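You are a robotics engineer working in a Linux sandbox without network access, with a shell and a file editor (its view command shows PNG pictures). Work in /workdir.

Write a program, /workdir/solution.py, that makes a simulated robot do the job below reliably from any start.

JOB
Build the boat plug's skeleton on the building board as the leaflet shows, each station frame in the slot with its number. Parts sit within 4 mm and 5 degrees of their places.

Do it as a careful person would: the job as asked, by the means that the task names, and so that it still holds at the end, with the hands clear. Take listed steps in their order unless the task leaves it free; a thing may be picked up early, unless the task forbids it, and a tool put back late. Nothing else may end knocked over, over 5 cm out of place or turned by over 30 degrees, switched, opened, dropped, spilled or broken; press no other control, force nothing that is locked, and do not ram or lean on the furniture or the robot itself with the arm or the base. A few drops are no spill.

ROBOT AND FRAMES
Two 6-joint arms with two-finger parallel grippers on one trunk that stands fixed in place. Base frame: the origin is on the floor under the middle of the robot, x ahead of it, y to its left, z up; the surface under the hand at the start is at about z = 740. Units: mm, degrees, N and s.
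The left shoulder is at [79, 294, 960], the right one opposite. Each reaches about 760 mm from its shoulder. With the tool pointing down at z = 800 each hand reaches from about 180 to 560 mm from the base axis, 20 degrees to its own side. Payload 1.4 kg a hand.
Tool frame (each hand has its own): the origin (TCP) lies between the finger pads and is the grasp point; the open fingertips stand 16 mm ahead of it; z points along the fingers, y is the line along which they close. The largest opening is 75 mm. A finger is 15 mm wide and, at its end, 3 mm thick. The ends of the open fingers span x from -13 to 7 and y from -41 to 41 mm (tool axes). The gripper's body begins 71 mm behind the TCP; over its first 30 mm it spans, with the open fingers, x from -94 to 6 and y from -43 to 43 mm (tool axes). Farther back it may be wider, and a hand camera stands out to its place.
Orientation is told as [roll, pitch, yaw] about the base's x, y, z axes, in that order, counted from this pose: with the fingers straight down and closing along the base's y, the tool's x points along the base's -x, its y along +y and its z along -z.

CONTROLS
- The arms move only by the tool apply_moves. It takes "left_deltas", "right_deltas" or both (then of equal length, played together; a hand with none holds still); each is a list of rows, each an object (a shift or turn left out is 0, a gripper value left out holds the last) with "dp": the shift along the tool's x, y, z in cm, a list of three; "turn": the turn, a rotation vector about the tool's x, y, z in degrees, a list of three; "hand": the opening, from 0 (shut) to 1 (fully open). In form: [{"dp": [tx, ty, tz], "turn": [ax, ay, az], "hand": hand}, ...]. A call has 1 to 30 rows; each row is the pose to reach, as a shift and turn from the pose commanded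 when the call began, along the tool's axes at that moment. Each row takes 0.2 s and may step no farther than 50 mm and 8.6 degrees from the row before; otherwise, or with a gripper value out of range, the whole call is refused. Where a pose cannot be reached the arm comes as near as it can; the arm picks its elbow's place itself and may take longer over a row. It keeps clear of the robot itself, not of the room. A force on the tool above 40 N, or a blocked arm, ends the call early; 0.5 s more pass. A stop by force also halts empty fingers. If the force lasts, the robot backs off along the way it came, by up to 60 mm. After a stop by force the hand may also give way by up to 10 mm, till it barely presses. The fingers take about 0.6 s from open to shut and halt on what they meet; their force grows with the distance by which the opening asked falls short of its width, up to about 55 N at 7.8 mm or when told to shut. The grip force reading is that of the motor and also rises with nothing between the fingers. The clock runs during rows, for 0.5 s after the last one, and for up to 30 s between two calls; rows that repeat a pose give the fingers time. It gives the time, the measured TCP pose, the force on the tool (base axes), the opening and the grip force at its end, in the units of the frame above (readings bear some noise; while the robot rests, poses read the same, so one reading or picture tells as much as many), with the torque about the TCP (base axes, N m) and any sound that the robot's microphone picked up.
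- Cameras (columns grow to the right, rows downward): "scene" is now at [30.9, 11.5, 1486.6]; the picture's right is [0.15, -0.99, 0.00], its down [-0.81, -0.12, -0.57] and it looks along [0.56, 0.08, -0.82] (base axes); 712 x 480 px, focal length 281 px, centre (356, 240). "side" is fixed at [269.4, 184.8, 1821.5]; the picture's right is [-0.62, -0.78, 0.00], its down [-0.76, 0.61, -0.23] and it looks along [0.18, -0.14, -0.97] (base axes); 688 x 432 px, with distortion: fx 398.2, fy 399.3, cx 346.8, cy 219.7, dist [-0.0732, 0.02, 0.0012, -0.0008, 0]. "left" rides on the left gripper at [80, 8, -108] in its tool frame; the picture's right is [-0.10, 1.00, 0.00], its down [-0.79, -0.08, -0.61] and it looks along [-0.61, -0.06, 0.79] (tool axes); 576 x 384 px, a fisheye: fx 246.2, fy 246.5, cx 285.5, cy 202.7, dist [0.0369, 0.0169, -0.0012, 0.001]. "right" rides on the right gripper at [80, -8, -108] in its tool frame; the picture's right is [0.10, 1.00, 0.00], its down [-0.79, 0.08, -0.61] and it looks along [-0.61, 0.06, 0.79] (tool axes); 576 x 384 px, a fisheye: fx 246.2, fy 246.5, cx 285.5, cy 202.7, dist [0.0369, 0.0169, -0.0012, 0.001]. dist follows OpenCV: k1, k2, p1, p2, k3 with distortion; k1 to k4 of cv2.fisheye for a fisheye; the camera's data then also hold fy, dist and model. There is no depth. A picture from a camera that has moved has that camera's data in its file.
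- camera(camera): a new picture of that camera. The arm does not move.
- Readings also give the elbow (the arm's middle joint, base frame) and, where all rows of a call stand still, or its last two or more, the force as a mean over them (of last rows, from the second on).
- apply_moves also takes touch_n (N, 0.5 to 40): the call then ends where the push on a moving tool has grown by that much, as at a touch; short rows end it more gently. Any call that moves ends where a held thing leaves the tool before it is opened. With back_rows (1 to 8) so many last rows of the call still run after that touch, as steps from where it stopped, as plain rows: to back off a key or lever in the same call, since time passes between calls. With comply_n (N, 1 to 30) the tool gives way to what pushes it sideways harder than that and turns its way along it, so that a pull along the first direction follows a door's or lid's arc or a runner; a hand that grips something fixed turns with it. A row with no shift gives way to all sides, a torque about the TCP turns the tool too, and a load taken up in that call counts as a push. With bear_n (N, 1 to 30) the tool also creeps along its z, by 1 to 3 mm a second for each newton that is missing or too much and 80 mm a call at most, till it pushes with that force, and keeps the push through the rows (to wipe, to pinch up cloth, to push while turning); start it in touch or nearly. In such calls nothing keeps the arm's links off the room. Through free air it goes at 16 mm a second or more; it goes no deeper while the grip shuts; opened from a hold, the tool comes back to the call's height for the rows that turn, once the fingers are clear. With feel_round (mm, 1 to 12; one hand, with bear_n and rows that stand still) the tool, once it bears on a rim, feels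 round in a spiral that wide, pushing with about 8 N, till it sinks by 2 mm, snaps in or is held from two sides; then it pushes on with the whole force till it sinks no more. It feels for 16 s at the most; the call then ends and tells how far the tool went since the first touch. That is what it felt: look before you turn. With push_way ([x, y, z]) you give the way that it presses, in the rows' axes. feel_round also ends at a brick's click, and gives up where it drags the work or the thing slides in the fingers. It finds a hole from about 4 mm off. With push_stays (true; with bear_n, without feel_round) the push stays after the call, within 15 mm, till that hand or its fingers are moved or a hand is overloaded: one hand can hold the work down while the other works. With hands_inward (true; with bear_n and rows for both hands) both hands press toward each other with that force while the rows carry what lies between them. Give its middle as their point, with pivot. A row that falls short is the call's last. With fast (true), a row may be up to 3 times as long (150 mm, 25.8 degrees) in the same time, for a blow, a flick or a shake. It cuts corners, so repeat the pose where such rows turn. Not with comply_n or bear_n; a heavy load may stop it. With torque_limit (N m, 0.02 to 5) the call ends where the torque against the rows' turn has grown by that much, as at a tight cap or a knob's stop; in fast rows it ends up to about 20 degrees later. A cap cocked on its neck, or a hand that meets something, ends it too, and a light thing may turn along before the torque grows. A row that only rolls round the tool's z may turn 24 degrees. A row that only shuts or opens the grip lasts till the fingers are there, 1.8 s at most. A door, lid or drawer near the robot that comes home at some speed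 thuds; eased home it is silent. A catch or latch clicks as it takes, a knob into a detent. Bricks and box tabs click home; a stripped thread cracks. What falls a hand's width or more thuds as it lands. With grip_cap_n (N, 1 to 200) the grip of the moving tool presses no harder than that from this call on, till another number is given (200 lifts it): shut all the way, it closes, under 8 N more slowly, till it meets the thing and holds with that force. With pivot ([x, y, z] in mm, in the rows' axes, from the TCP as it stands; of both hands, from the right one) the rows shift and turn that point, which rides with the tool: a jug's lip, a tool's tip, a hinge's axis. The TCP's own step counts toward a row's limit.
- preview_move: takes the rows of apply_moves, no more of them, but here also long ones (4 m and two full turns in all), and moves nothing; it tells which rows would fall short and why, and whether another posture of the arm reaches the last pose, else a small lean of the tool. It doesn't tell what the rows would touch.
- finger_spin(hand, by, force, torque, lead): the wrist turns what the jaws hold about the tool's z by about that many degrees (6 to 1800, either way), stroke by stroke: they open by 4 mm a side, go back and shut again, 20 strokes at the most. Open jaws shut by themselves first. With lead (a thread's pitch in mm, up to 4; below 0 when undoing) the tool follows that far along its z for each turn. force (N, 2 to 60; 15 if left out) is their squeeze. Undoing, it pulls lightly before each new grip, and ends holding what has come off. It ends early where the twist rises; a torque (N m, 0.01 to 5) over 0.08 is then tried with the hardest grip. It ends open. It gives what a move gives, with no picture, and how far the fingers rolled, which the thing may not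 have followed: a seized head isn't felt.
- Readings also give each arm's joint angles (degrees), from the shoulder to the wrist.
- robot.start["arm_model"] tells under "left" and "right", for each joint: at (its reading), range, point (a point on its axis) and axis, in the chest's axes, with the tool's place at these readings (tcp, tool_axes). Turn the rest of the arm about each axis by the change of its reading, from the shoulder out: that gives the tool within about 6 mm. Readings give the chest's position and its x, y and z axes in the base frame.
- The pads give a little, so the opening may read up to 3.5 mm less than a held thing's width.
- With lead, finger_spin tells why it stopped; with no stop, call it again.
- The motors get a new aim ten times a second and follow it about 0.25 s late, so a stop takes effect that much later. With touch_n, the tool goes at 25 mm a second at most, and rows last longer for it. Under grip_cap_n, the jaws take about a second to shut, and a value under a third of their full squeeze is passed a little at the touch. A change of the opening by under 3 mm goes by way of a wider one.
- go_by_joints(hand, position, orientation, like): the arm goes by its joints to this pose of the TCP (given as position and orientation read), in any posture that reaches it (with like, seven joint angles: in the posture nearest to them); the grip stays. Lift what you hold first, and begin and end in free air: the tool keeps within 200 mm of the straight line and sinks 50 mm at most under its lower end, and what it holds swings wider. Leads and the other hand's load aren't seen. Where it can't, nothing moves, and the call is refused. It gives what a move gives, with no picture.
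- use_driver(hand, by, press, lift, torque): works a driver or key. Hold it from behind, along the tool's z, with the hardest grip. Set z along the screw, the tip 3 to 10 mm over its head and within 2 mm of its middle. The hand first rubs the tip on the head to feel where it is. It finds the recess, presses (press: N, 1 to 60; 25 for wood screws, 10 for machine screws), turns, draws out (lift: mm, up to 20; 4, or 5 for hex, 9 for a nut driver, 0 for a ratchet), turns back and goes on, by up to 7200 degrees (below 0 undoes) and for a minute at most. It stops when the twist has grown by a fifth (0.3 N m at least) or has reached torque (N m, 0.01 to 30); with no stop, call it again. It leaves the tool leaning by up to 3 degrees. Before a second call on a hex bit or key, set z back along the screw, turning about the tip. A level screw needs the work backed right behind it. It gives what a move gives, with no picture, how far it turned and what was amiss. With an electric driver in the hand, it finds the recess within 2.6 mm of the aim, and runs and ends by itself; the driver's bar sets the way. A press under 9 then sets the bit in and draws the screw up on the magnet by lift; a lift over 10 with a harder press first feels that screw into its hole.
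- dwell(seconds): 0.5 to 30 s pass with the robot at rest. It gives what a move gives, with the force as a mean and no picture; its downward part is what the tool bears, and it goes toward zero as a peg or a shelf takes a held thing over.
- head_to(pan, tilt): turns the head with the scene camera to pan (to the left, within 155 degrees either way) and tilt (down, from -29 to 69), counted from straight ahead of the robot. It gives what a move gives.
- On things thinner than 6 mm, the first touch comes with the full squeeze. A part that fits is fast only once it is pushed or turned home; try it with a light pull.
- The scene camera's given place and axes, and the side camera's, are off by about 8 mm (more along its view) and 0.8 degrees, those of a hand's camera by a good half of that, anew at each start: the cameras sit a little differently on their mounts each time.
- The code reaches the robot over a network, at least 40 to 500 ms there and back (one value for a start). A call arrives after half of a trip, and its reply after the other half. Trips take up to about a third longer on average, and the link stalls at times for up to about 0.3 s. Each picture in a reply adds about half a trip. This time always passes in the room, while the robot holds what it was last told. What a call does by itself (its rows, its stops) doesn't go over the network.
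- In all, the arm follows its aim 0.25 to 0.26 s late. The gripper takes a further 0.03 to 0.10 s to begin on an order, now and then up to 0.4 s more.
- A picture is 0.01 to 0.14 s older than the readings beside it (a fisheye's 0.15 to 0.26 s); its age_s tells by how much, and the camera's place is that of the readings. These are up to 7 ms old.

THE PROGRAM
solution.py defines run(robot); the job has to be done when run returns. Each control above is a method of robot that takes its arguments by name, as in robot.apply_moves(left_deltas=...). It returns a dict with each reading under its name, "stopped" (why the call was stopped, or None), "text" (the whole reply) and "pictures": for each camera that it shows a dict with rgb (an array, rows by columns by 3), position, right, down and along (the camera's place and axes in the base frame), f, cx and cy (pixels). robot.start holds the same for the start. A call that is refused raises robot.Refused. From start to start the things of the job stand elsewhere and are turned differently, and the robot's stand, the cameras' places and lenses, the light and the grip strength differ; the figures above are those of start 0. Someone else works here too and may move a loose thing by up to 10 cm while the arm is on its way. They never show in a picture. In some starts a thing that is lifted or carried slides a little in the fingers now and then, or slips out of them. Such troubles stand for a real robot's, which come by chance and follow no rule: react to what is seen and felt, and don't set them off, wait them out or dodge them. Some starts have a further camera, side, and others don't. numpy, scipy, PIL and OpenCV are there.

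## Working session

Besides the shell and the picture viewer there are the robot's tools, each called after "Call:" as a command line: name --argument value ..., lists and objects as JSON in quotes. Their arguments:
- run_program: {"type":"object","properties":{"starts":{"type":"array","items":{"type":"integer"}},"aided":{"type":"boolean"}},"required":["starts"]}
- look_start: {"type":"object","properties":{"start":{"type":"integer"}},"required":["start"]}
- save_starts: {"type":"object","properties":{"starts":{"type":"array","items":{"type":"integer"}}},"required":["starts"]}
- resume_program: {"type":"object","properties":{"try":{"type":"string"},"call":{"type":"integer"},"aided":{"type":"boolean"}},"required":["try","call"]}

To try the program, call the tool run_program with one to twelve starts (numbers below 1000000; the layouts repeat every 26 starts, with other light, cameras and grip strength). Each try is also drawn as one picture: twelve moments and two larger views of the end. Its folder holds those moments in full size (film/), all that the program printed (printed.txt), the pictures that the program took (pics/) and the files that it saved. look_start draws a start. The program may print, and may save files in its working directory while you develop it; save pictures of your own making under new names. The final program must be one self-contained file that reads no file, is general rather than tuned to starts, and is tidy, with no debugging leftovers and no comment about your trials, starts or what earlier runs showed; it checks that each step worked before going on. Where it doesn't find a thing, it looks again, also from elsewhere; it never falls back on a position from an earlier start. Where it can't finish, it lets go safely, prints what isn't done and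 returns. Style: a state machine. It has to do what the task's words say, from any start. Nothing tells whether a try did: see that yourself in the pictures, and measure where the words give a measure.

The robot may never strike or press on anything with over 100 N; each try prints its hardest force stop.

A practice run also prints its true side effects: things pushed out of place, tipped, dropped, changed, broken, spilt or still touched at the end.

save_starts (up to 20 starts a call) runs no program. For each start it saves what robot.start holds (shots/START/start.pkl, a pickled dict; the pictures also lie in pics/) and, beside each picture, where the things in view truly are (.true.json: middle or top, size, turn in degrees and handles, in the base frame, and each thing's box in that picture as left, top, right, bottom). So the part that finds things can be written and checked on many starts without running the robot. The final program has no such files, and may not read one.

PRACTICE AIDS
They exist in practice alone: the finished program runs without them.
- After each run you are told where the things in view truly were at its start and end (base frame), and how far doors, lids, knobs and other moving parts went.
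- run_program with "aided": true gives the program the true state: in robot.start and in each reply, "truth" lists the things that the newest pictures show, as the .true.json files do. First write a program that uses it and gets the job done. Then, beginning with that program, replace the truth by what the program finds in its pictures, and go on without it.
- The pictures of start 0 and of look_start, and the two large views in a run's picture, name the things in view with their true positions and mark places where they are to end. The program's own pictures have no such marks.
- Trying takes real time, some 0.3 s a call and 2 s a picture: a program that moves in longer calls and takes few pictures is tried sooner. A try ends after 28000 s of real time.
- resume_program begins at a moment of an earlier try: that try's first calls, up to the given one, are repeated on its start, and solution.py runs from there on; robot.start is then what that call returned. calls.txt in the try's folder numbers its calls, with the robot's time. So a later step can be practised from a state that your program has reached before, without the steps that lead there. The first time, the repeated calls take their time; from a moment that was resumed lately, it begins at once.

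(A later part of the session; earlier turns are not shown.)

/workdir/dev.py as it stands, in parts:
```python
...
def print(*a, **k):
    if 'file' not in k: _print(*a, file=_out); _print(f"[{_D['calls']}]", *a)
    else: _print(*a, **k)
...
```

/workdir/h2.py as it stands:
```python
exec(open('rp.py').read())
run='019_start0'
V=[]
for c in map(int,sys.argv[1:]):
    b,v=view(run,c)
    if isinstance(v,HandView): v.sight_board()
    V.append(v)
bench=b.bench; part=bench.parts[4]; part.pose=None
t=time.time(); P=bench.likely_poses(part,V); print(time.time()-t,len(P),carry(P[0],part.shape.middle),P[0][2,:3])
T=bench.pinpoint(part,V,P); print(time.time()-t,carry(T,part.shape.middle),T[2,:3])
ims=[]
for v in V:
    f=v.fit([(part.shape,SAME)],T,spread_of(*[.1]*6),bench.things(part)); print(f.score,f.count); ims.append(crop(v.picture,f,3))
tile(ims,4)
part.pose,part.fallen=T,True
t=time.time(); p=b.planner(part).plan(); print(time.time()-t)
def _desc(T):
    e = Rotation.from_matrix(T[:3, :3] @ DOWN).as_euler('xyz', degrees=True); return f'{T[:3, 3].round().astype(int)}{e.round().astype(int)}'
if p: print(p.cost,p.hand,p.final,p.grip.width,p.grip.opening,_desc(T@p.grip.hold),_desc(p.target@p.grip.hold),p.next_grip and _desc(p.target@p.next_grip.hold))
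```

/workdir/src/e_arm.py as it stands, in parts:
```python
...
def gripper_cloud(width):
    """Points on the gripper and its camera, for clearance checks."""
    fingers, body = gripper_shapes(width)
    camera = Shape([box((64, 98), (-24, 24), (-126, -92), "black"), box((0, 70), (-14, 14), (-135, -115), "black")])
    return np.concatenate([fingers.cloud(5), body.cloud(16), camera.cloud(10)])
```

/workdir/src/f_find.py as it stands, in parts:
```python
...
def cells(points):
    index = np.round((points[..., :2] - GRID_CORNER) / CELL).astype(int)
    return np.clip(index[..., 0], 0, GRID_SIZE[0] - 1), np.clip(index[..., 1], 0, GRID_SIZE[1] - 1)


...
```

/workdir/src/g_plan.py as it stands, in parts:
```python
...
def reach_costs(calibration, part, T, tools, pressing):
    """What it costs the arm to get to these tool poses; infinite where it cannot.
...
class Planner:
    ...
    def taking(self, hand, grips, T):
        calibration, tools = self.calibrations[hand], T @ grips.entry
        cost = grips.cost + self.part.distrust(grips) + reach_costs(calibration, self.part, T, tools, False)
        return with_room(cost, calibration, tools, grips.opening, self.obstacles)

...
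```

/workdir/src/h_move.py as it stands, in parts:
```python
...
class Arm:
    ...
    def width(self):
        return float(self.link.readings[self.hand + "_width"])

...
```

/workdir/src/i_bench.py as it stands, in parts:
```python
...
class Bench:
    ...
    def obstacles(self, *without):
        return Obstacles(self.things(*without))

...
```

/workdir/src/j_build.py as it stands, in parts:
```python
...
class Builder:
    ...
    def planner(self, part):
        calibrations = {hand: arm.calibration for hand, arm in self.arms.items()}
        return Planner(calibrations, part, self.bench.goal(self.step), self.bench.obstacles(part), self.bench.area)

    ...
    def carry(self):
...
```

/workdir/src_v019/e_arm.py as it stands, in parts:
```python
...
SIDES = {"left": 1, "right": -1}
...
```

View /workdir/v/a.png

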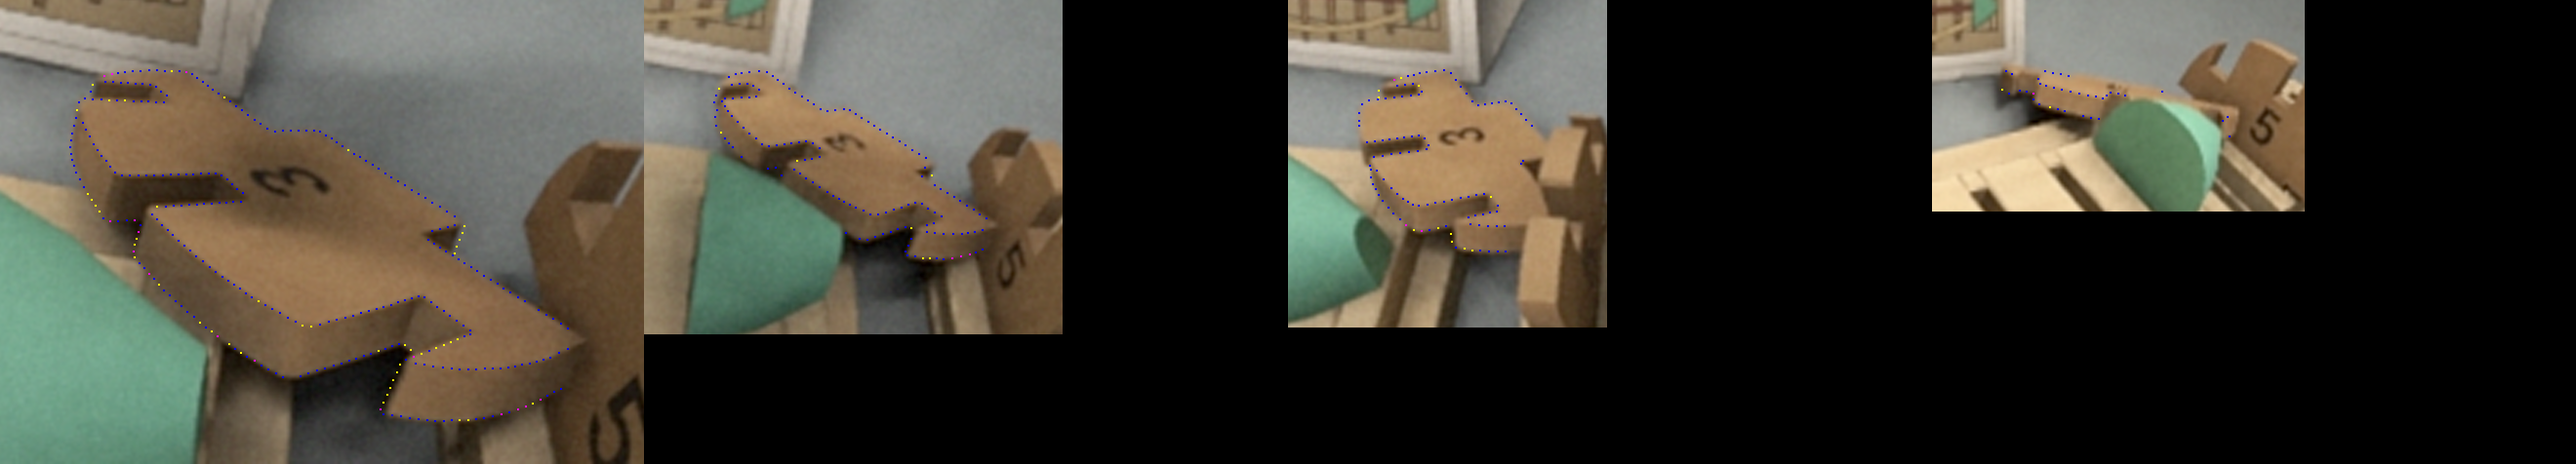

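```bash
cd /workdir && cat >> h2.py <<'E'
P=b.planner(part); print(T.round(2))
for g in (part.grips,part.spare_grips):
  for hand in SIDES:
    c=P.calibrations[hand]; tools=T@g.entry
    r=reach_costs(c,part,T,tools,False); t=P.taking(hand,g,T)
    print(hand,len(r),np.isfinite(r).sum(),np.isfinite(t).sum())
    if hand=='right' and g is part.spare_grips:
      for n in np.flatnonzero(np.isfinite(r))[::2]:
        pts=carry(tools[n],gripper_cloud(g.opening[n])); bad=pts[:,2]<=P.obstacles.heights[cells(pts)][:,0]
        print(g.width[n],g.opening[n],_desc(tools[n]),r[n].round(1),t[n].round(1),bad.sum(),pts[bad].mean(0) if bad.any() else '',pts[:,2].min().round())
E
python3 h2.py 187 181 183 214 | cut -c1-150 | head -70
```

```text
3.7626395225524902 16 [ 615.68 -236.26  756.65] [ 0.02 -0.96 -0.27]
10.559643030166626 [ 611.18 -236.01  768.8 ] [-0.21 -0.91  0.37]
0.7992687921390785 322
0.8940912476722089 144
0.8573527446293288 113
0.8557024710431136 37
0.2650623321533203
[[   0.76   -0.39   -0.52  632.01]
 [   0.61    0.18    0.77 -267.17]
 [  -0.21   -0.91    0.37  753.91]
 [   0.      0.      0.      1.  ]]
left 417 9 0
right 417 86 0
left 424 34 0
right 424 88 0
12.0 34.0 [ 620 -265  760][ 81  24 -46] 16.1 inf 300 [ 574.74 -317.43  746.52] 686.0
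12.0 34.0 [ 582 -275  774][-81 -24 134] 17.8 inf 282 [ 547.68 -325.66  767.52] 726.0
12.0 34.0 [ 580 -272  775][-73 -19 113] 16.5 inf 130 [ 535.13 -313.95  776.97] 744.0
12.0 34.0 [ 580 -269  776][-68 -12  94] 12.1 inf 50 [ 528.14 -219.12  777.17] 750.0
12.0 34.0 [ 580 -266  776][-65  -4  75] 10.5 inf 151 [ 542.57 -209.05  774.3 ] 751.0
12.0 34.0 [ 581 -263  776][-65   4  57] 10.0 inf 239 [ 556.41 -206.24  767.74] 750.0
12.0 34.0 [ 583 -261  776][-68  12  39] 10.7 inf 302 [ 568.62 -205.53  762.11] 734.0
12.0 21.0 [ 581 -273  774][-77 -22 124] 16.6 inf 186 [ 543.48 -324.52  771.55] 736.0
12.0 21.0 [ 580 -271  775][-70 -16 103] 15.0 inf 47 [ 521.93 -301.41  780.09] 748.0
12.0 21.0 [ 580 -268  776][-66  -9  84] 11.2 inf 107 [ 538.09 -213.75  785.12] 754.0
12.0 21.0 [ 581 -265  776][-65   0  66] 10.1 inf 180 [ 551.45 -206.07  777.88] 757.0
12.0 21.0 [ 582 -262  776][-66   8  48] 10.2 inf 239 [ 564.15 -203.78  769.68] 742.0
12.0 34.0 [ 581 -265  776][  65    0 -114] 12.1 inf 97 [ 525.99 -291.05  789.86] 752.0
12.0 34.0 [ 580 -268  776][ 66   9 -96] 10.8 inf 204 [ 539.7  -302.09  773.22] 741.0
12.0 34.0 [ 580 -271  775][ 70  16 -77] 12.2 inf 348 [ 546.3  -310.49  767.2 ] 724.0
12.0 34.0 [ 581 -273  774][ 77  22 -56] 14.6 inf 462 [ 555.65 -317.09  759.67] 707.0
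12.0 21.0 [ 581 -265  776][  65    0 -114] 12.1 inf 70 [ 522.84 -293.47  795.39] 757.0
12.0 21.0 [ 580 -268  776][ 66   9 -96] 10.8 inf 198 [ 541.64 -301.96  776.96] 741.0
12.0 21.0 [ 580 -271  775][ 70  16 -77] 12.2 inf 330 [ 549.39 -310.06  769.11] 724.0
12.0 21.0 [ 581 -273  774][ 77  22 -56] 14.6 inf 455 [ 558.19 -317.48  762.96] 707.0
12.0 34.0 [ 640 -216  760][-66   8  48] 10.2 inf 186 [ 589.62 -171.09  759.95] 727.0
12.0 34.0 [ 581 -239  781][-77 -22 124] 18.1 inf 133 [ 542.78 -267.67  770.9 ] 742.0
12.0 34.0 [ 580 -236  782][-70 -16 103] 14.6 inf 208 [ 540.14 -214.04  777.07] 754.0
12.0 34.0 [ 580 -233  783][-66  -9  84] 11.2 inf 294 [ 545.13 -206.99  777.52] 757.0
12.0 34.0 [ 581 -230  783][-65   0  66] 10.1 inf 335 [ 552.5  -196.84  774.88] 758.0
12.0 34.0 [ 583 -227  783][-66   8  48] 10.2 inf 357 [ 564.42 -184.96  770.16] 749.0
12.0 21.0 [ 581 -239  781][-77 -22 124] 18.1 inf 122 [ 542.06 -271.54  775.79] 742.0
12.0 21.0 [ 580 -236  782][-70 -16 103] 14.6 inf 224 [ 542.55 -213.96  787.45] 755.0
12.0 21.0 [ 580 -233  783][-66  -9  84] 11.2 inf 346 [ 547.19 -204.9   788.47] 761.0
12.0 21.0 [ 581 -230  783][-65   0  66] 10.1 inf 347 [ 555.08 -198.76  784.18] 764.0
12.0 21.0 [ 583 -227  783][-66   8  48] 10.2 inf 339 [ 563.81 -187.68  778.81] 749.0
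12.0 34.0 [ 581 -230  783][  65    0 -114] 13.6 inf 163 [ 542.89 -216.24  772.63] 758.0
12.0 34.0 [ 580 -233  783][ 66   9 -96] 10.8 inf 100 [ 541.09 -238.46  771.59] 748.0
12.0 34.0 [ 580 -236  782][ 70  16 -77] 12.5 inf 160 [ 546.74 -291.81  772.01] 731.0
12.0 21.0 [ 581 -230  783][  65    0 -114] 13.6 inf 151 [ 544.72 -215.62  780.54] 764.0
12.0 21.0 [ 580 -233  783][ 66   9 -96] 10.8 inf 82 [ 539.91 -239.17  777.23] 748.0
12.0 21.0 [ 580 -236  782][ 70  16 -77] 12.5 inf 119 [ 544.12 -297.01  773.81] 731.0
12.0 34.0 [ 608 -211  775][-66  -9  84] 11.2 inf 315 [ 564.52 -196.12  769.45] 750.0
12.0 34.0 [ 608 -208  775][-65   0  66] 10.1 inf 294 [ 573.61 -173.44  766.79] 751.0
12.0 34.0 [ 610 -205  775][-66   8  48] 10.2 inf 267 [ 588.75 -164.34  760.47] 741.0
12.0 21.0 [ 608 -210  775][-65  -4  75] 10.5 inf 226 [ 566.82 -183.97  773.99] 755.0
12.0 21.0 [ 609 -207  775][-65   4  57] 10.0 inf 173 [ 574.38 -167.71  770.41] 750.0
12.0 34.0 [ 608 -208  775][  65    0 -114] 14.2 inf 323 [ 564.89 -204.96  766.68] 751.0
12.0 21.0 [ 608 -208  775][  65    0 -114] 14.2 inf 262 [ 563.47 -204.49  773.11] 756.0
```

```bash
cd /workdir; ls; wc -l src/*; cat src/g_plan.py
```

```text
Pbatten.pkl
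Pboard.pkl
Pbow.pkl
Pfin.pkl
Pfing.pkl
Pfing2.pkl
Pfing3.pkl
Pframes.pkl
Pframes2.pkl
Prudder.pkl
Pstern.pkl
Pstringer.pkl
base.py
build.py
calib13.pkl
cam.py
col.npy
col.py
col2.py
dev.py
ed.py
explore.py
fin.py
h1.py
h2.py
kin.py
lib.py
lib2.py
mdl.py
mont.py
moves.py
old
pics
poses.pkl
pv.py
q3.py
rp.py
runs
shots
show.sh
solution.py
src
src_v017
src_v018
src_v019
start0
summ.py
sv.py
tab.py
v
views.pkl
views.py
x3.py
    81 src/a_geom.py
    95 src/b_mesh.py
    91 src/c_parts.py
   287 src/d_see.py
   186 src/e_arm.py
   195 src/f_find.py
   379 src/g_plan.py
   280 src/h_move.py
   333 src/i_bench.py
   414 src/j_build.py
  2341 total
# ---------------------------------------------------------------------------
# Parts, grips and planning
# ---------------------------------------------------------------------------

X_AXIS, Y_AXIS, Z_AXIS = np.eye(3)
ALL_ROUND = range(-180, 180, 10)
PAD = np.array([0.0, 0.0, 9.0])
FULL_OPENING, MEETING_GAP = 75.0, 110.0
PRESSING_ELBOW = 30.0
GAPS = (2, 6, 12, 24)
GAP_COSTS = np.array([np.inf, 7, 2.5, 0.5, 0])


class Setback(Exception):
    """Something did not go as planned."""


@dataclasses.dataclass
class Grips:
    """Ways to hold a part: the tool's pose on the part before and after the fingers close."""

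    entry: np.ndarray
    hold: np.ndarray
    width: np.ndarray
    opening: np.ndarray
    cost: np.ndarray

    def __getitem__(self, index):
        return Grips(*(field[index] for field in vars(self).values()))

    @staticmethod
    def joined(some):
        return Grips(*(np.concatenate(field) for field in zip(*(vars(grips).values() for grips in some))))


def grips_at(shape, pinches, angles=ALL_ROUND, rooms=(22,)):
    """Grips round some pinches (point, closing axis, width, cost) at which only the pads meet the part.

    The fingers come open by each of `rooms` beyond the width.
    """
    found = []
    for (point, axis, width, cost), sign, room in itertools.product(pinches, (1, -1), rooms):
        ahead = -X_AXIS if axis[2] else -UP
        R = np.c_[np.cross(sign * axis, ahead), sign * axis, ahead] @ about(1, np.array(angles))
        holds, opening = pose(point - R @ PAD, R), min(width + room, FULL_OPENING)
        x, y, z = np.moveaxis(carry(inv(holds), shape.cloud(10 if len(rooms) == 1 else 3)), -1, 0)
        back, outer = (np.interp(z, FINGER[:, 0], FINGER[:, k]) for k in (1, 3))
        fingers = (z < 17) & (x < 7) & (x > back - 1) & (np.abs(y) > width / 2 + 3) & (np.abs(y) < opening / 2 + outer + 1)
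        palm = ((z < -50) & (x > -102) & (x < 15)) | ((z < -82) & (x > 0) & (x < 108))
        holds = holds[~(fingers | palm).any(1)]
        found.append(Grips(holds, holds, *np.outer((width, opening, cost + (22 - room) / 4), np.ones(len(holds)))))
    return Grips.joined(found)


def askew(grips, T, turns):
    """Grips that come at a free-standing part a little off square; it turns to the pads as they close."""
    pads = grips.hold[:, :3, :] @ np.r_[PAD, 1]
    upright = np.tile(T[2, :3], (len(pads), 1))
    level = unit(np.cross(grips.hold[:, :3, 1], upright))
    variants = []
    for axes, angle in [(upright, a) for a in turns] + [(level, a) for a in (-21, -14, -7, 7, 14, 21)]:
        R = Rotation.from_rotvec(axes * angle, degrees=True).as_matrix()
        entry = pose(pads - (R @ pads[..., None])[..., 0], R) @ grips.hold
        wider, cost = (0.7 * abs(angle), abs(angle) / 5) if axes is upright else (0, angle ** 2 / 50)
        variants.append(dataclasses.replace(grips, entry=entry, cost=grips.cost + 3 + cost,
                                            opening=np.minimum(grips.opening + wider, FULL_OPENING)))
    return Grips.joined(variants)


class Part:
    """A part of the kit. `pose` is where it was last seen; `depth` is how far it goes into its seat.

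    Its `grips` can put it into the seat; its `spare_grips` only pick it up when it has fallen over.
    """

    def __init__(self, name, shape, colour, depth, pinches, spare_pinches, angles=ALL_ROUND):
        self.name, self.shape, self.colour, self.depth = name, shape, colour, depth
        self.grips = grips_at(shape, pinches, angles)
        self.spare_grips = grips_at(shape, spare_pinches, rooms=(22, 9))
        self.foot = shape.vertices[shape.vertices[:, 2] < 0.1]
        self.slender, self.flat = shape.high[1] > 100, pinches[0][2] < 20
        self.pose, self.slotted, self.seated, self.fallen = None, False, False, False
        self.failed_entries, self.misses = [], 0

    def slide(self, distance):
        """The step by which a slender part slides along its own length."""
        bend = STRINGER_BEND * (self.shape is STRINGER)
        return np.array([-bend * distance ** 2, distance, 0, 0, 0, math.degrees(2 * bend * distance)])

    def distrust(self, grips):
        """What these grips cost for being like some that have failed."""
        return sum(4 * (np.abs(grips.entry - entry) < (0.3, 0.3, 0.3, 10)).all((1, 2)) for entry in self.failed_entries)


def make_frame(k):
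    faces = (-3.5, 3.5)
    lobe = side_notch(k)[0] - KEEL_GAP / 2
    spare = [((0, y, 10), X_AXIS, 60, 0) for y in faces]
    spare += [((s * (KEEL_GAP + lobe) / 2, y, 60), X_AXIS, lobe, 3) for s in (1, -1) for y in faces]
    spare += [((x, 0, z), Y_AXIS, 12, 2) for x, z in ((0, 12), (-38, 29), (38, 29), (-18, 58), (18, 58))]
    pinches = [((x, 0, z), Y_AXIS, 12, abs(x) / 3) for x in (0, -12, 12, -24, 24) for z in (33, 43)]
    return Part(f"frame {k + 1}", FRAMES[k], "brown", 17, pinches, spare)


def make_strips():
    """The two stringers and the keel batten."""
    stops, leans, faces = np.arange(-124, 125, 4), range(-60, 61, 5), (-3, 3)
    across = {y: unit(np.array([1, 2 * STRINGER_BEND * y, 0])) for y in stops}
    pinches = [((-STRINGER_BEND * y * y, y, z), across[y], 12, abs(y) / 20 + (z - 9)) for y in stops for z in (9, 11.5)]
    spare = [((x - STRINGER_BEND * y * y, y, 7), Z_AXIS, 14, abs(y) / 20) for y in stops[::6] for x in faces]
    strips = [Part("stringer", STRINGER, "pine", 31, pinches, spare, leans) for _ in range(2)]
    pinches = [((0, y, z), X_AXIS, 12, abs(y) / 20 + (z - 12) / 3) for y in stops for z in (12, 17) if abs(y) + 8 * z < 230]
    heights = {y: np.interp(y, *BATTEN_TOP.T) for y in (-110, -80, -55, -5, 34, 60, 85, 110)}
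    spare = [((x, y, h / 2), Z_AXIS, h, abs(y) / 20) for y, h in heights.items() for x in faces]
    spare += [((0, y, 6), X_AXIS, 12, abs(y) / 20) for y in heights]
    return strips + [Part("keel batten", BATTEN, "mahogany", 28, pinches, spare, leans)]


def make_parts():
    faces = (-3.5, 3.5)
    bow = Part("bow block", BOW, "green", 17, [((0, -8.1, z), Y_AXIS, 50, abs(z - 36) / 4) for z in (34, 38, 43)],
               [((0, y, 9), X_AXIS, 27.6, 0) for y in (-6, 6)] + [((x, 0, 9), Y_AXIS, 34, 0) for x in (-5, 5)]
               + [((0, 8, 33), Z_AXIS, 66, 4)])
    stern = Part("stern block", STERN, "green", 17,
                 [((x, 0, z), Y_AXIS, 30, abs(x) / 10) for x in (0, -20, 20) for z in (36, 44)],
                 [((0, y, 9), X_AXIS, 50, 0) for y in (-6, 6)] + [((0, y, 33), Z_AXIS, 65, 4) for y in (-4, 4)]
                 + [((x, 0, z), Y_AXIS, 30, 1) for x, z in ((0, 11), (-36, 30), (36, 30))])
    rudder = Part("rudder", RUDDER, "blue", 12, [((0, y, z), X_AXIS, 12, abs(y) / 8) for y in (3, 8) for z in (18, 26)],
                  [((x, 11, 21), Z_AXIS, 42, 0) for x in faces] + [((x, 0, 7), Y_AXIS, 37.8, 0) for x in faces])
    fin = Part("fin", FIN, "red", 12, [((0, y, z), X_AXIS, 12, abs(y) / 8) for y in (0, -12, 12, 24) for z in (22, 32)],
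               [((x, y, 27.5), Z_AXIS, 55, abs(y) / 20) for x in faces for y in (-2, 12, 26)])
    return [bow, stern, *map(make_frame, range(len(FRAMES))), *make_strips(), rudder, fin]


@dataclasses.dataclass(eq=False)
class Step:
    """A place to fill with one of some parts. It is told in the frame of the board, or of the part in `base`."""

    choice: list
    place: np.ndarray
    base: "Step" = None
    filled: Part = None


def make_steps(parts):
    """The leaflet's steps in their order."""
    bow, stern, *frames, first, second, batten, rudder, fin = parts
    notch, keel = SLOT_FLOOR + SIDE_NOTCH, Step([batten], pose((0, 0, SLOT_FLOOR + KEEL_NOTCH)))
    return [Step([bow], pose((0, BOW_POCKET, SLOT_FLOOR))), Step([stern], pose((0, STERN_POCKET, SLOT_FLOOR))),
            *(Step([frame], pose((0, y, SLOT_FLOOR))) for frame, y in zip(frames, STATIONS)),
            Step([first, second], pose((55.9, -1.3, notch), (0, 0, -2.97))),
            Step([first, second], pose((-55.9, -1.3, notch), (0, 0, 182.97))),
            keel, Step([rudder], pose((0, np.mean(RUDDER_PINS), 14)), keel),
            Step([fin], pose((0, np.mean(FIN_PINS), 28)), keel)]


class Obstacles:
    """Height maps of what stands on the table, grown by each of the gaps."""

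    def __init__(self, things):
        top = np.zeros(GRID_SIZE, np.float32)
        for shape, T in things:
            points = carry(T, shape.cloud(1.5 if shape is not LEAFLET else 4))
            np.maximum.at(top, cells(points), points[:, 2].astype(np.float32))
        self.heights = np.dstack([grown(top, gap) + gap for gap in GAPS])

    def room(self, points, floor=TABLE + 0.9):
        """For each cloud of points, how many of the gaps it keeps."""
        clear = (points[..., 2:] > self.heights[cells(points)]).all(-2).sum(-1)
        return clear * (points[..., 2].min(-1) > floor)


def body_room(points):
    """As Obstacles.room, for the robot's own deck and the feet of its arms."""
    x, y, z = points[..., 0], np.abs(points[..., 1]), points[..., 2]
    deck = np.maximum.reduce([x - 166, y - 436, z - 852])
    feet = np.maximum(np.hypot(x - 60, y - 300) - 62, z - 1040)
    return np.searchsorted(GAPS, np.minimum(deck, feet).min(-1))


def lift_height(part, T, tools):
    """How far the tool rises from a grip to have its tips above the part, or the part out of its seat."""
    top = carry(T, part.shape.vertices)[:, 2].max()
    return np.maximum(top - tools[..., 2, :] @ (0, 0, 16, 1) + 16, part.depth + 14)


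def hovering(part, T, tools):
    """The poses, clear of the part, from which the open fingers go straight on to these."""
    return backed(tools, np.minimum(lift_height(part, T, tools) / np.maximum(-tools[..., 2, 2], 0.1), 90))


def lean_of(T):
    """The angle between a tool's or a camera's z and straight down."""
    return np.degrees(np.arccos(np.clip(-T[..., 2, 2], -1, 1)))


def reach_costs(calibration, part, T, tools, pressing):
    """What it costs the arm to get to these tool poses; infinite where it cannot.

    An arm that is to press needs a well bent elbow.
    """
    postures, margin = calibration.joints(tools)
    for clear in (shifted(tools, UP * lift_height(part, T, tools)[..., None]), hovering(part, T, tools)):
        margin = np.minimum(margin, calibration.joints(clear)[1] + 2)
    lean, gaze, bend = lean_of(tools), lean_of(tools @ calibration.nominal), postures[..., 2] - PRESSING_ELBOW
    cost = 0.4 * np.maximum(14 - margin, 0) + 0.03 * lean + 0.3 * np.maximum(lean - 42, 0) + 0.08 * np.maximum(gaze - 52, 0)
    if pressing:
        cost = np.where(bend > 6, cost + 0.02 * np.maximum(24 - bend, 0) ** 2, np.inf)
    return np.where((margin > 3) & (lean < 82), cost, np.inf)


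def with_room(cost, calibration, tools, openings, obstacles):
    """The costs of some tool poses, with those of tight room round the gripper added."""
    for opening in np.unique(openings[np.isfinite(cost)]):
        cloud = gripper_cloud(opening)
        chosen = np.flatnonzero(np.isfinite(cost) & (openings == opening))
        for some in np.array_split(chosen, 1 + len(chosen) // 200):
            as_read = forward(calibration.side, calibration.joints(tools[some])[0])
            cost[some] += GAP_COSTS[obstacles.room(carry(tools[some], cloud))]
            cost[some] += GAP_COSTS[body_room(carry(as_read, cloud))] / 2
    return cost


@dataclasses.dataclass
class Plan:
    """One move of a part: to its seat (`final`), to a spot on the table, or into the other hand's `next_grip`."""

    cost: float
    hand: str
    part: Part
    grip: Grips
    target: np.ndarray
    final: bool = False
    next_grip: Grips = None


def cheapest(plans):
    return min((plan for plan in plans if plan and np.isfinite(plan.cost)), key=lambda plan: plan.cost, default=None)


class Planner:
    """Chooses the hand and grip for a part and, where one grip will not do, a way to change grips."""

    RELAY_COST, MEETING_COST = 14, 36

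    def __init__(self, calibrations, part, goal, obstacles, area):
        self.calibrations, self.part, self.goal = calibrations, part, goal
        self.obstacles, self.area = obstacles, area

    def leaving(self, hand, grips, T):
        calibration, tools = self.calibrations[hand], T @ grips.hold
        return with_room(reach_costs(calibration, self.part, T, tools, True), calibration, tools,
                         np.minimum(grips.width + 12, grips.opening), self.obstacles)

    def taking(self, hand, grips, T):
        calibration, tools = self.calibrations[hand], T @ grips.entry
        cost = grips.cost + self.part.distrust(grips) + reach_costs(calibration, self.part, T, tools, False)
        return with_room(cost, calibration, tools, grips.opening, self.obstacles)

    def plan(self):
        """The cheapest plan from where the part lies, or None."""
        part, best = self.part, None
        choices = [part.grips]
        if not part.slotted and not part.fallen:
            turns = () if part.shape is BOW else (-40, -20, 20, 40)
            choices.append(askew(part.grips[::3 if part.slender else 1], part.pose, turns))
        for grips in choices + [part.spare_grips] * part.fallen:
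            if best is None or best.cost > 2.5 * self.RELAY_COST:
                takings = {hand: (grips, self.taking(hand, grips, part.pose)) for hand in SIDES}
                best = cheapest([best, self.onward(takings, grips is not part.spare_grips)])
        return best

    def onward(self, takings, to_seat):
        """The cheapest plan that starts with one of these grips, given for each hand with their costs."""
        takings = {hand: (grips[np.isfinite(cost)], cost[np.isfinite(cost)])
                   for hand, (grips, cost) in takings.items() if np.isfinite(cost).any()}
        best = cheapest(self.seatings(takings)) if to_seat else None
        for least, plans in ((self.RELAY_COST + 4, self.relays), (self.MEETING_COST + 8, self.meetings)):
            if takings and (best is None or best.cost > least):
                best = cheapest([best, *plans(takings)])
        return best

    def seatings(self, takings):
        for hand, (grips, cost) in takings.items():
            cost = cost + self.leaving(hand, grips, self.goal)
            yield Plan(cost.min(), hand, self.part, grips[cost.argmin()], self.goal, True)

    def spots(self):
        """Upright poses of the part on free table, with the cost of tight room."""
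        (x0, y0), (x1, y1) = self.area
        shape = self.part.shape
        grid = np.stack(np.meshgrid(np.arange(x0, x1, 10), np.arange(y0, y1, 20), np.arange(0, 360, 15)), -1).reshape(-1, 3)
        poses = pose(np.c_[grid[:, :2], np.full(len(grid), TABLE)], about(2, grid[:, 2] + yaw_of(self.goal)))
        corners = carry(poses, list(itertools.product(*zip(shape.low, shape.high))))[..., :2]
        poses = poses[((corners > (x0, y0)) & (corners < (x1, y1))).all((1, 2))]
        poses = np.random.default_rng(0).permutation(poses)[:5000]
        room = np.concatenate([self.obstacles.room(carry(some, shape.cloud(10)), 0)
                               for some in np.array_split(poses, 20)])
        return poses[room > 1], 1.5 * GAP_COSTS[room[room > 1]]

    @staticmethod
    def shortlist(grips, cost, count=18):
        """The cheapest grips, mixed from those that face one way and the other."""
        facing = np.round(grips.hold[:, :3, 1] * 0.8) @ (1, 3, 9) + 27 * np.round(grips.hold[:, :3, 2] * 1.3) @ (1, 5, 25)
        order = np.argsort(cost)
        rank = np.array([np.sum(facing[order[:n]] == facing[k]) for n, k in enumerate(order[:600])])
        chosen = order[:600][np.argsort(cost[order[:600]] + 0.8 * rank)[:count]]
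        chosen = chosen[np.isfinite(cost[chosen])]
        return grips[chosen], cost[chosen]

    def relays(self, takings):
        part, (spots, spot_cost) = self.part, self.spots()
        firsts = {hand: self.shortlist(*taking) for hand, taking in takings.items()}
        seconds = {hand: self.shortlist(part.grips, part.grips.cost + self.leaving(hand, part.grips, self.goal))
                   for hand in SIDES}
        seconds = {hand: choice for hand, choice in seconds.items() if len(choice[1])}
        if not seconds or not len(spots):
            return []
        rough = spot_cost + sum(
            np.min([(cost + reach_costs(self.calibrations[hand], part, spots[0], spots[:, None] @ grips.hold,
                                        choices is firsts)).min(1)
                    for hand, (grips, cost) in choices.items()], 0) for choices in (firsts, seconds))
        plans = []
        for n in np.argsort(rough)[:60]:
            if not np.isfinite(rough[n]) or (plans and rough[n] + self.RELAY_COST > min(p.cost for p in plans)):
                break
            rest = min((cost - grips.cost + self.taking(hand, grips, spots[n])).min()
                       for hand, (grips, cost) in seconds.items())
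            for hand, (grips, cost) in firsts.items():
                cost = cost + self.leaving(hand, grips, spots[n]) + rest + spot_cost[n] + self.RELAY_COST
                plans.append(Plan(cost.min(), hand, part, grips[cost.argmin()], spots[n]))
        return plans

    def meetings(self, takings):
        """Plans that pass the part to the other hand in the air."""
        part = self.part
        standing = np.where(lean_of(part.grips.hold) < 45, self.RELAY_COST + 6, np.inf)
        for hand, taking in takings.items():
            seconds = part.grips[::7 if part.slender else 1]
            rest = part.grips.cost + np.minimum(self.leaving(OTHER_HAND[hand], part.grips, self.goal), standing)
            rest = rest[::7 if part.slender else 1]
            seconds, rest = seconds[np.isfinite(rest)], rest[np.isfinite(rest)]
            clouds = carry(seconds.hold, gripper_cloud(seconds.opening[0]))
            firsts, costs = self.shortlist(*taking, 10)
            for n, cost in enumerate(costs):
                grip = firsts[n]
                held = cKDTree(carry(grip.hold, gripper_cloud(round(grip.width + 5))))
                apart = held.query(clouds, distance_upper_bound=30)[0].min(1)
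                wrists = np.linalg.norm((backed(seconds.hold, 170) - backed(grip.hold, 170))[:, :3, 3], axis=1)
                close = 2 * GAP_COSTS[np.searchsorted(GAPS, apart - 4) * (wrists > 200)]
                yield self.meeting(hand, grip, *self.shortlist(seconds, cost + rest + close + self.MEETING_COST))

    def meeting(self, hand, grip, seconds, costs):
        """The best place for one hand to hold the part out, and the other to take it by one of `seconds`."""
        giver, taker = self.calibrations[hand], self.calibrations[OTHER_HAND[hand]]
        draws = np.random.default_rng(0).uniform((270, -90, 890, -85, -60, -170), (420, 90, 990, 30, 50, 60), (1500, 6))
        tools = tool_pose(draws[:, :3], draws[:, 3:] * (giver.side, 1, giver.side))
        poses, others = tools @ inv(grip.hold), (tools @ inv(grip.hold))[:, None] @ seconds.hold

        def strain(calibration, T):
            margin = np.minimum(calibration.joints(T)[1], calibration.joints(backed(T, MEETING_GAP))[1] + 5)
            return np.where(margin > 8, 0.3 * np.maximum(25 - margin, 0) + (lean_of(T) / 40) ** 2, np.inf)

        def way_in(calibration, T):
            return np.linspace(park_posture(calibration.side), calibration.joints(backed(T, MEETING_GAP))[0], 10)

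        total = costs + strain(giver, tools)[:, None] + strain(taker, others)
        for n, k in zip(*np.unravel_index(np.argsort(total, axis=None)[:60], total.shape)):
            if not np.isfinite(total[n, k]):
                break
            points = np.r_[carry(poses[n], self.part.shape.cloud(10)), carry(tools[n], gripper_cloud(FULL_OPENING)),
                           carry(others[n, k], gripper_cloud(FULL_OPENING))]
            sides = ((giver, tools[n]), (taker, others[n, k]))
            gap = min(arms_gap(a.side, way_in(a, A), b.joints(B)[0]).min() for (a, A), (b, B) in (sides, sides[::-1]))
            if gap > 0 and min(self.obstacles.room(points), body_room(points)) == len(GAPS):
                return Plan(total[n, k], hand, self.part, grip, poses[n], next_grip=seconds[k])
        return None
```

```bash
cd /workdir; cat src/c_parts.py; cat h2.py; cat rp.py
```

```text
# ---------------------------------------------------------------------------
# The kit. Each part's own axes are those of the board when it is in its place: y runs from
# the bow to the stern, z is up, and the origin lies in the middle of the part's foot.
# ---------------------------------------------------------------------------

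TABLE = 740.0
SLOT_FLOOR, BOARD_TOP = 17.6, 34.3
RACK_FLOOR, RACK_TOP, RACK_PITCH = 9.0, 23.3, 50.0
SHOULDER, SIDE_NOTCH, KEEL_NOTCH, KEEL_GAP = 19.0, 40.9, 52.9, 13.5
STATIONS = 135.0 - 54.0 * np.arange(6)
FRAME_SIZES = ((66.7, 66.7), (74.8, 73.4), (77.4, 80.7), (74.7, 80.7), (66.2, 76.7), (52.4, 70.4))
BOW_POCKET, STERN_POCKET = -185.0, 183.0
FIN_PINS, RUDDER_PINS, PIN_HEIGHT = (-25.0, 15.0), (134.6, 152.5), 12.0
STRINGER_BEND = 9.55e-4
BATTEN_TOP = np.array([(-166.5, 14), (-48.5, 28), (41, 28), (121.5, 14), (166.5, 14)])


def hull_section(half_width, height, angles):
    """Points (x, z) of the superellipse that all sections of the hull follow."""
    power = 2 / 2.54
    return np.c_[half_width * np.sign(np.cos(angles)) * np.abs(np.cos(angles)) ** power,
                 SHOULDER + (height - SHOULDER) * np.abs(np.sin(angles)) ** power]


def side_notch(k):
    """The x of the inner and the outer wall of a frame's notch for a stringer."""
    from_widest = abs(STATIONS[k] - 27)
    middle, gap = 56.65 - 9.6e-4 * from_widest ** 2, 13.8 + 0.026 * from_widest
    return middle - gap / 2, middle + gap / 2


def frame_shape(k):
    (half_width, height), walls = FRAME_SIZES[k], side_notch(k)
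    keel, inner, outer = (math.acos((x / half_width) ** 1.27) for x in (KEEL_GAP / 2, *walls))
    half = [(30, 0), (30, SHOULDER), *hull_section(half_width, height, np.linspace(0, outer, 5)),
            (walls[1], SIDE_NOTCH), (walls[0], SIDE_NOTCH),
            *hull_section(half_width, height, np.linspace(inner, keel, 5)), (KEEL_GAP / 2, KEEL_NOTCH)]
    return Shape([plate(half + [(-x, z) for x, z in half[::-1]], 1, 12, "brown")])


def block_shape(sections, tenon):
    rings = [[(x, y, z) for x, z in hull_section(half_width, height, np.linspace(0, math.pi, 15))]
             for y, half_width, height in sections]
    return Shape([(rings, "green"), box((-tenon[0], tenon[0]), (-tenon[1], tenon[1]), (0, SHOULDER), "green")])


def stringer_shape():
    return Shape([([[(x - STRINGER_BEND * y * y, y, z) for x, z in ((-6.15, 0), (6.15, 0), (6.15, 14), (-6.15, 14))]
                    for y in np.linspace(-165.4, 165.4, 13)], "pine")])


def batten_shape():
    profile = [(166.5, 0), (-166.5, 0), *BATTEN_TOP]
    corners = np.arange(6) * math.pi / 3
    pins = [([[(2.6 * math.cos(a), y + 2.6 * math.sin(a), z) for a in corners] for z in (foot, foot + PIN_HEIGHT)],
             "steel") for places, foot in ((FIN_PINS, 28), (RUDDER_PINS, 14)) for y in places]
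    return Shape([plate(profile, 0, 12, "mahogany")] + pins)


def blade_shape(half_length, top_front, height, colour):
    outline = [(half_length, 0), (-half_length, 0), (-half_length, 13.7), (top_front, height), (half_length, height)]
    return Shape([plate(outline, 0, 12, colour)])


def board_shape():
    wall, levels = 41.9, (SLOT_FLOOR, BOARD_TOP)
    solids = [box((-74.8, 74.4), (-234.7, 234.7), (0, SLOT_FLOOR), "pine"),
              box((-40, 40), (-217, 213), (1, SLOT_FLOOR + 0.05), "pit")]
    holes = [(BOW_POCKET, 17.4, 14.35), *((y, 6.32, 30.25) for y in STATIONS[::-1]), (STERN_POCKET, 15.45, 25.3)]
    reached = -219
    for y, half_length, half_width in holes:
        along = (y - half_length, y + half_length)
        solids += [box((-wall, wall), (reached, along[0]), levels, "pine"),
                   box((-wall, -half_width), along, levels, "pine"), box((half_width, wall), along, levels, "pine")]
        reached = along[1]
    return Shape(solids + [box((-wall, wall), (reached, 215), levels, "pine")])


BOARD = board_shape()
RACK = Shape([box((-54.9, 54.9), (-74.8, 74.8), (0, 8.4), "pit"), box((-41.7, 41.7), (-70.5, 70.5), (8.4, RACK_TOP), "pit")])
FULL_RACK = Shape([box((-55, 55), (-75, 75), (0, 12), "pit"),
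                   plate([(70, 25), (70, 55), (40, 82), (-40, 82), (-70, 55), (-70, 25)], 1, 112, "brown")])
RACK_SLOTS = [pose((0, y, RACK_FLOOR)) for y in (-RACK_PITCH, 0, RACK_PITCH)]
LEAFLET = Shape([plate([(0, 0), (134, 265), (137, 264), (3, 0)], 1, 420, "paper")])
FRAMES = [frame_shape(k) for k in range(6)]
STERN = block_shape(((-15.1, 57.1, 67), (15.1, 49.9, 62)), (25, 15))
BOW = block_shape(((17, 36.9, 67.2), (0.3, 30.1, 64.4), (-16.5, 21.1, 58.6), (-33.2, 9.9, 49.6)), (13.8, 17))
STRINGER, BATTEN = stringer_shape(), batten_shape()
FIN, RUDDER = blade_shape(35.9, -11.9, 55, "red"), blade_shape(18.9, -2.7, 42, "blue")


exec(open('rp.py').read())
run='019_start0'
V=[]
for c in map(int,sys.argv[1:]):
    b,v=view(run,c)
    if isinstance(v,HandView): v.sight_board()
    V.append(v)
bench=b.bench; part=bench.parts[4]; part.pose=None
t=time.time(); P=bench.likely_poses(part,V); print(time.time()-t,len(P),carry(P[0],part.shape.middle),P[0][2,:3])
T=bench.pinpoint(part,V,P); print(time.time()-t,carry(T,part.shape.middle),T[2,:3])
ims=[]
for v in V:
    f=v.fit([(part.shape,SAME)],T,spread_of(*[.1]*6),bench.things(part)); print(f.score,f.count); ims.append(crop(v.picture,f,3))
tile(ims,4)
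part.pose,part.fallen=T,True
t=time.time(); p=b.planner(part).plan(); print(time.time()-t)
def _desc(T):
    e = Rotation.from_matrix(T[:3, :3] @ DOWN).as_euler('xyz', degrees=True); return f'{T[:3, 3].round().astype(int)}{e.round().astype(int)}'
if p: print(p.cost,p.hand,p.final,p.grip.width,p.grip.opening,_desc(T@p.grip.hold),_desc(p.target@p.grip.hold),p.next_grip and _desc(p.target@p.next_grip.hold))
P=b.planner(part); print(T.round(2))
for g in (part.grips,part.spare_grips):
  for hand in SIDES:
    c=P.calibrations[hand]; tools=T@g.entry
    r=reach_costs(c,part,T,tools,False); t=P.taking(hand,g,T)
    print(hand,len(r),np.isfinite(r).sum(),np.isfinite(t).sum())
    if hand=='right' and g is part.spare_grips:
      for n in np.flatnonzero(np.isfinite(r))[::2]:
        pts=carry(tools[n],gripper_cloud(g.opening[n])); bad=pts[:,2]<=P.obstacles.heights[cells(pts)][:,0]
        print(g.width[n],g.opening[n],_desc(tools[n]),r[n].round(1),t[n].round(1),bad.sum(),pts[bad].mean(0) if bad.any() else '',pts[:,2].min().round())
from lib2 import *
import io
_src=open('/workdir/dev.py').read()
exec(_src[_src.index('def _globals'):_src.index('_out = io')])
_logs={}
def logof(run):
    d=sorted(glob.glob(f'/workdir/runs/{run}*'))[-1]
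    if d not in _logs: _logs[d]=pickle.load(open(d+'/log.pkl','rb'))
    return d,_logs[d]
class Fake:
    def __init__(s,e,d): s.readings=e['read']; s.e,s.d=e,d
    def picture(s,cam): return Picture(dict(s.e['pic'],rgb=cv2.imread(f"{s.d}/p{s.e['call']:04d}.png")[...,::-1].copy()))
_mp=make_parts; make_parts=functools.lru_cache(None)(_mp)
def load(run,call):
    d,(log,_)=logof(run); e=[e for e in log if e['call']==call][0]
    b=restore(e['snap'],Fake(e,d))
    if not hasattr(b,'watcher'): b.watcher=[a for a in b.arms.values() if a is not b.arm][0]
    return b
def view(run,call):
    b=load(run,call); cam=b.link.e['cam']
    return b,(HeadView(b.bench,b.link) if cam=='scene' else b.view() if cam==b.arm.hand else HandView(b.bench,b.watcher,b.arm))
def calls(run): return [(e['call'],e['cam']) for e in logof(run)[1][0]]
FITS=[]
_fi=Fit.__init__
def _f(self,*a,**k): _fi(self,*a,**k); FITS.append(self)
Fit.__init__=_f
def crop(pic,fit,sc=3,pad=25,outs=None):
    px=fit.outline.pixels(fit.pose); im=draw(pic,outs or [(fit.outline,fit.pose)],sc,False)
    lo=np.maximum(px.min(0)-pad,0)*sc; hi=(px.max(0)+pad)*sc
    im=im[int(lo[1]):int(hi[1]),int(lo[0]):int(hi[0])]
    return im[::-1,::-1] if pic.fisheye else im
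def sd(f): return np.sqrt(np.diag(f.cov))
```

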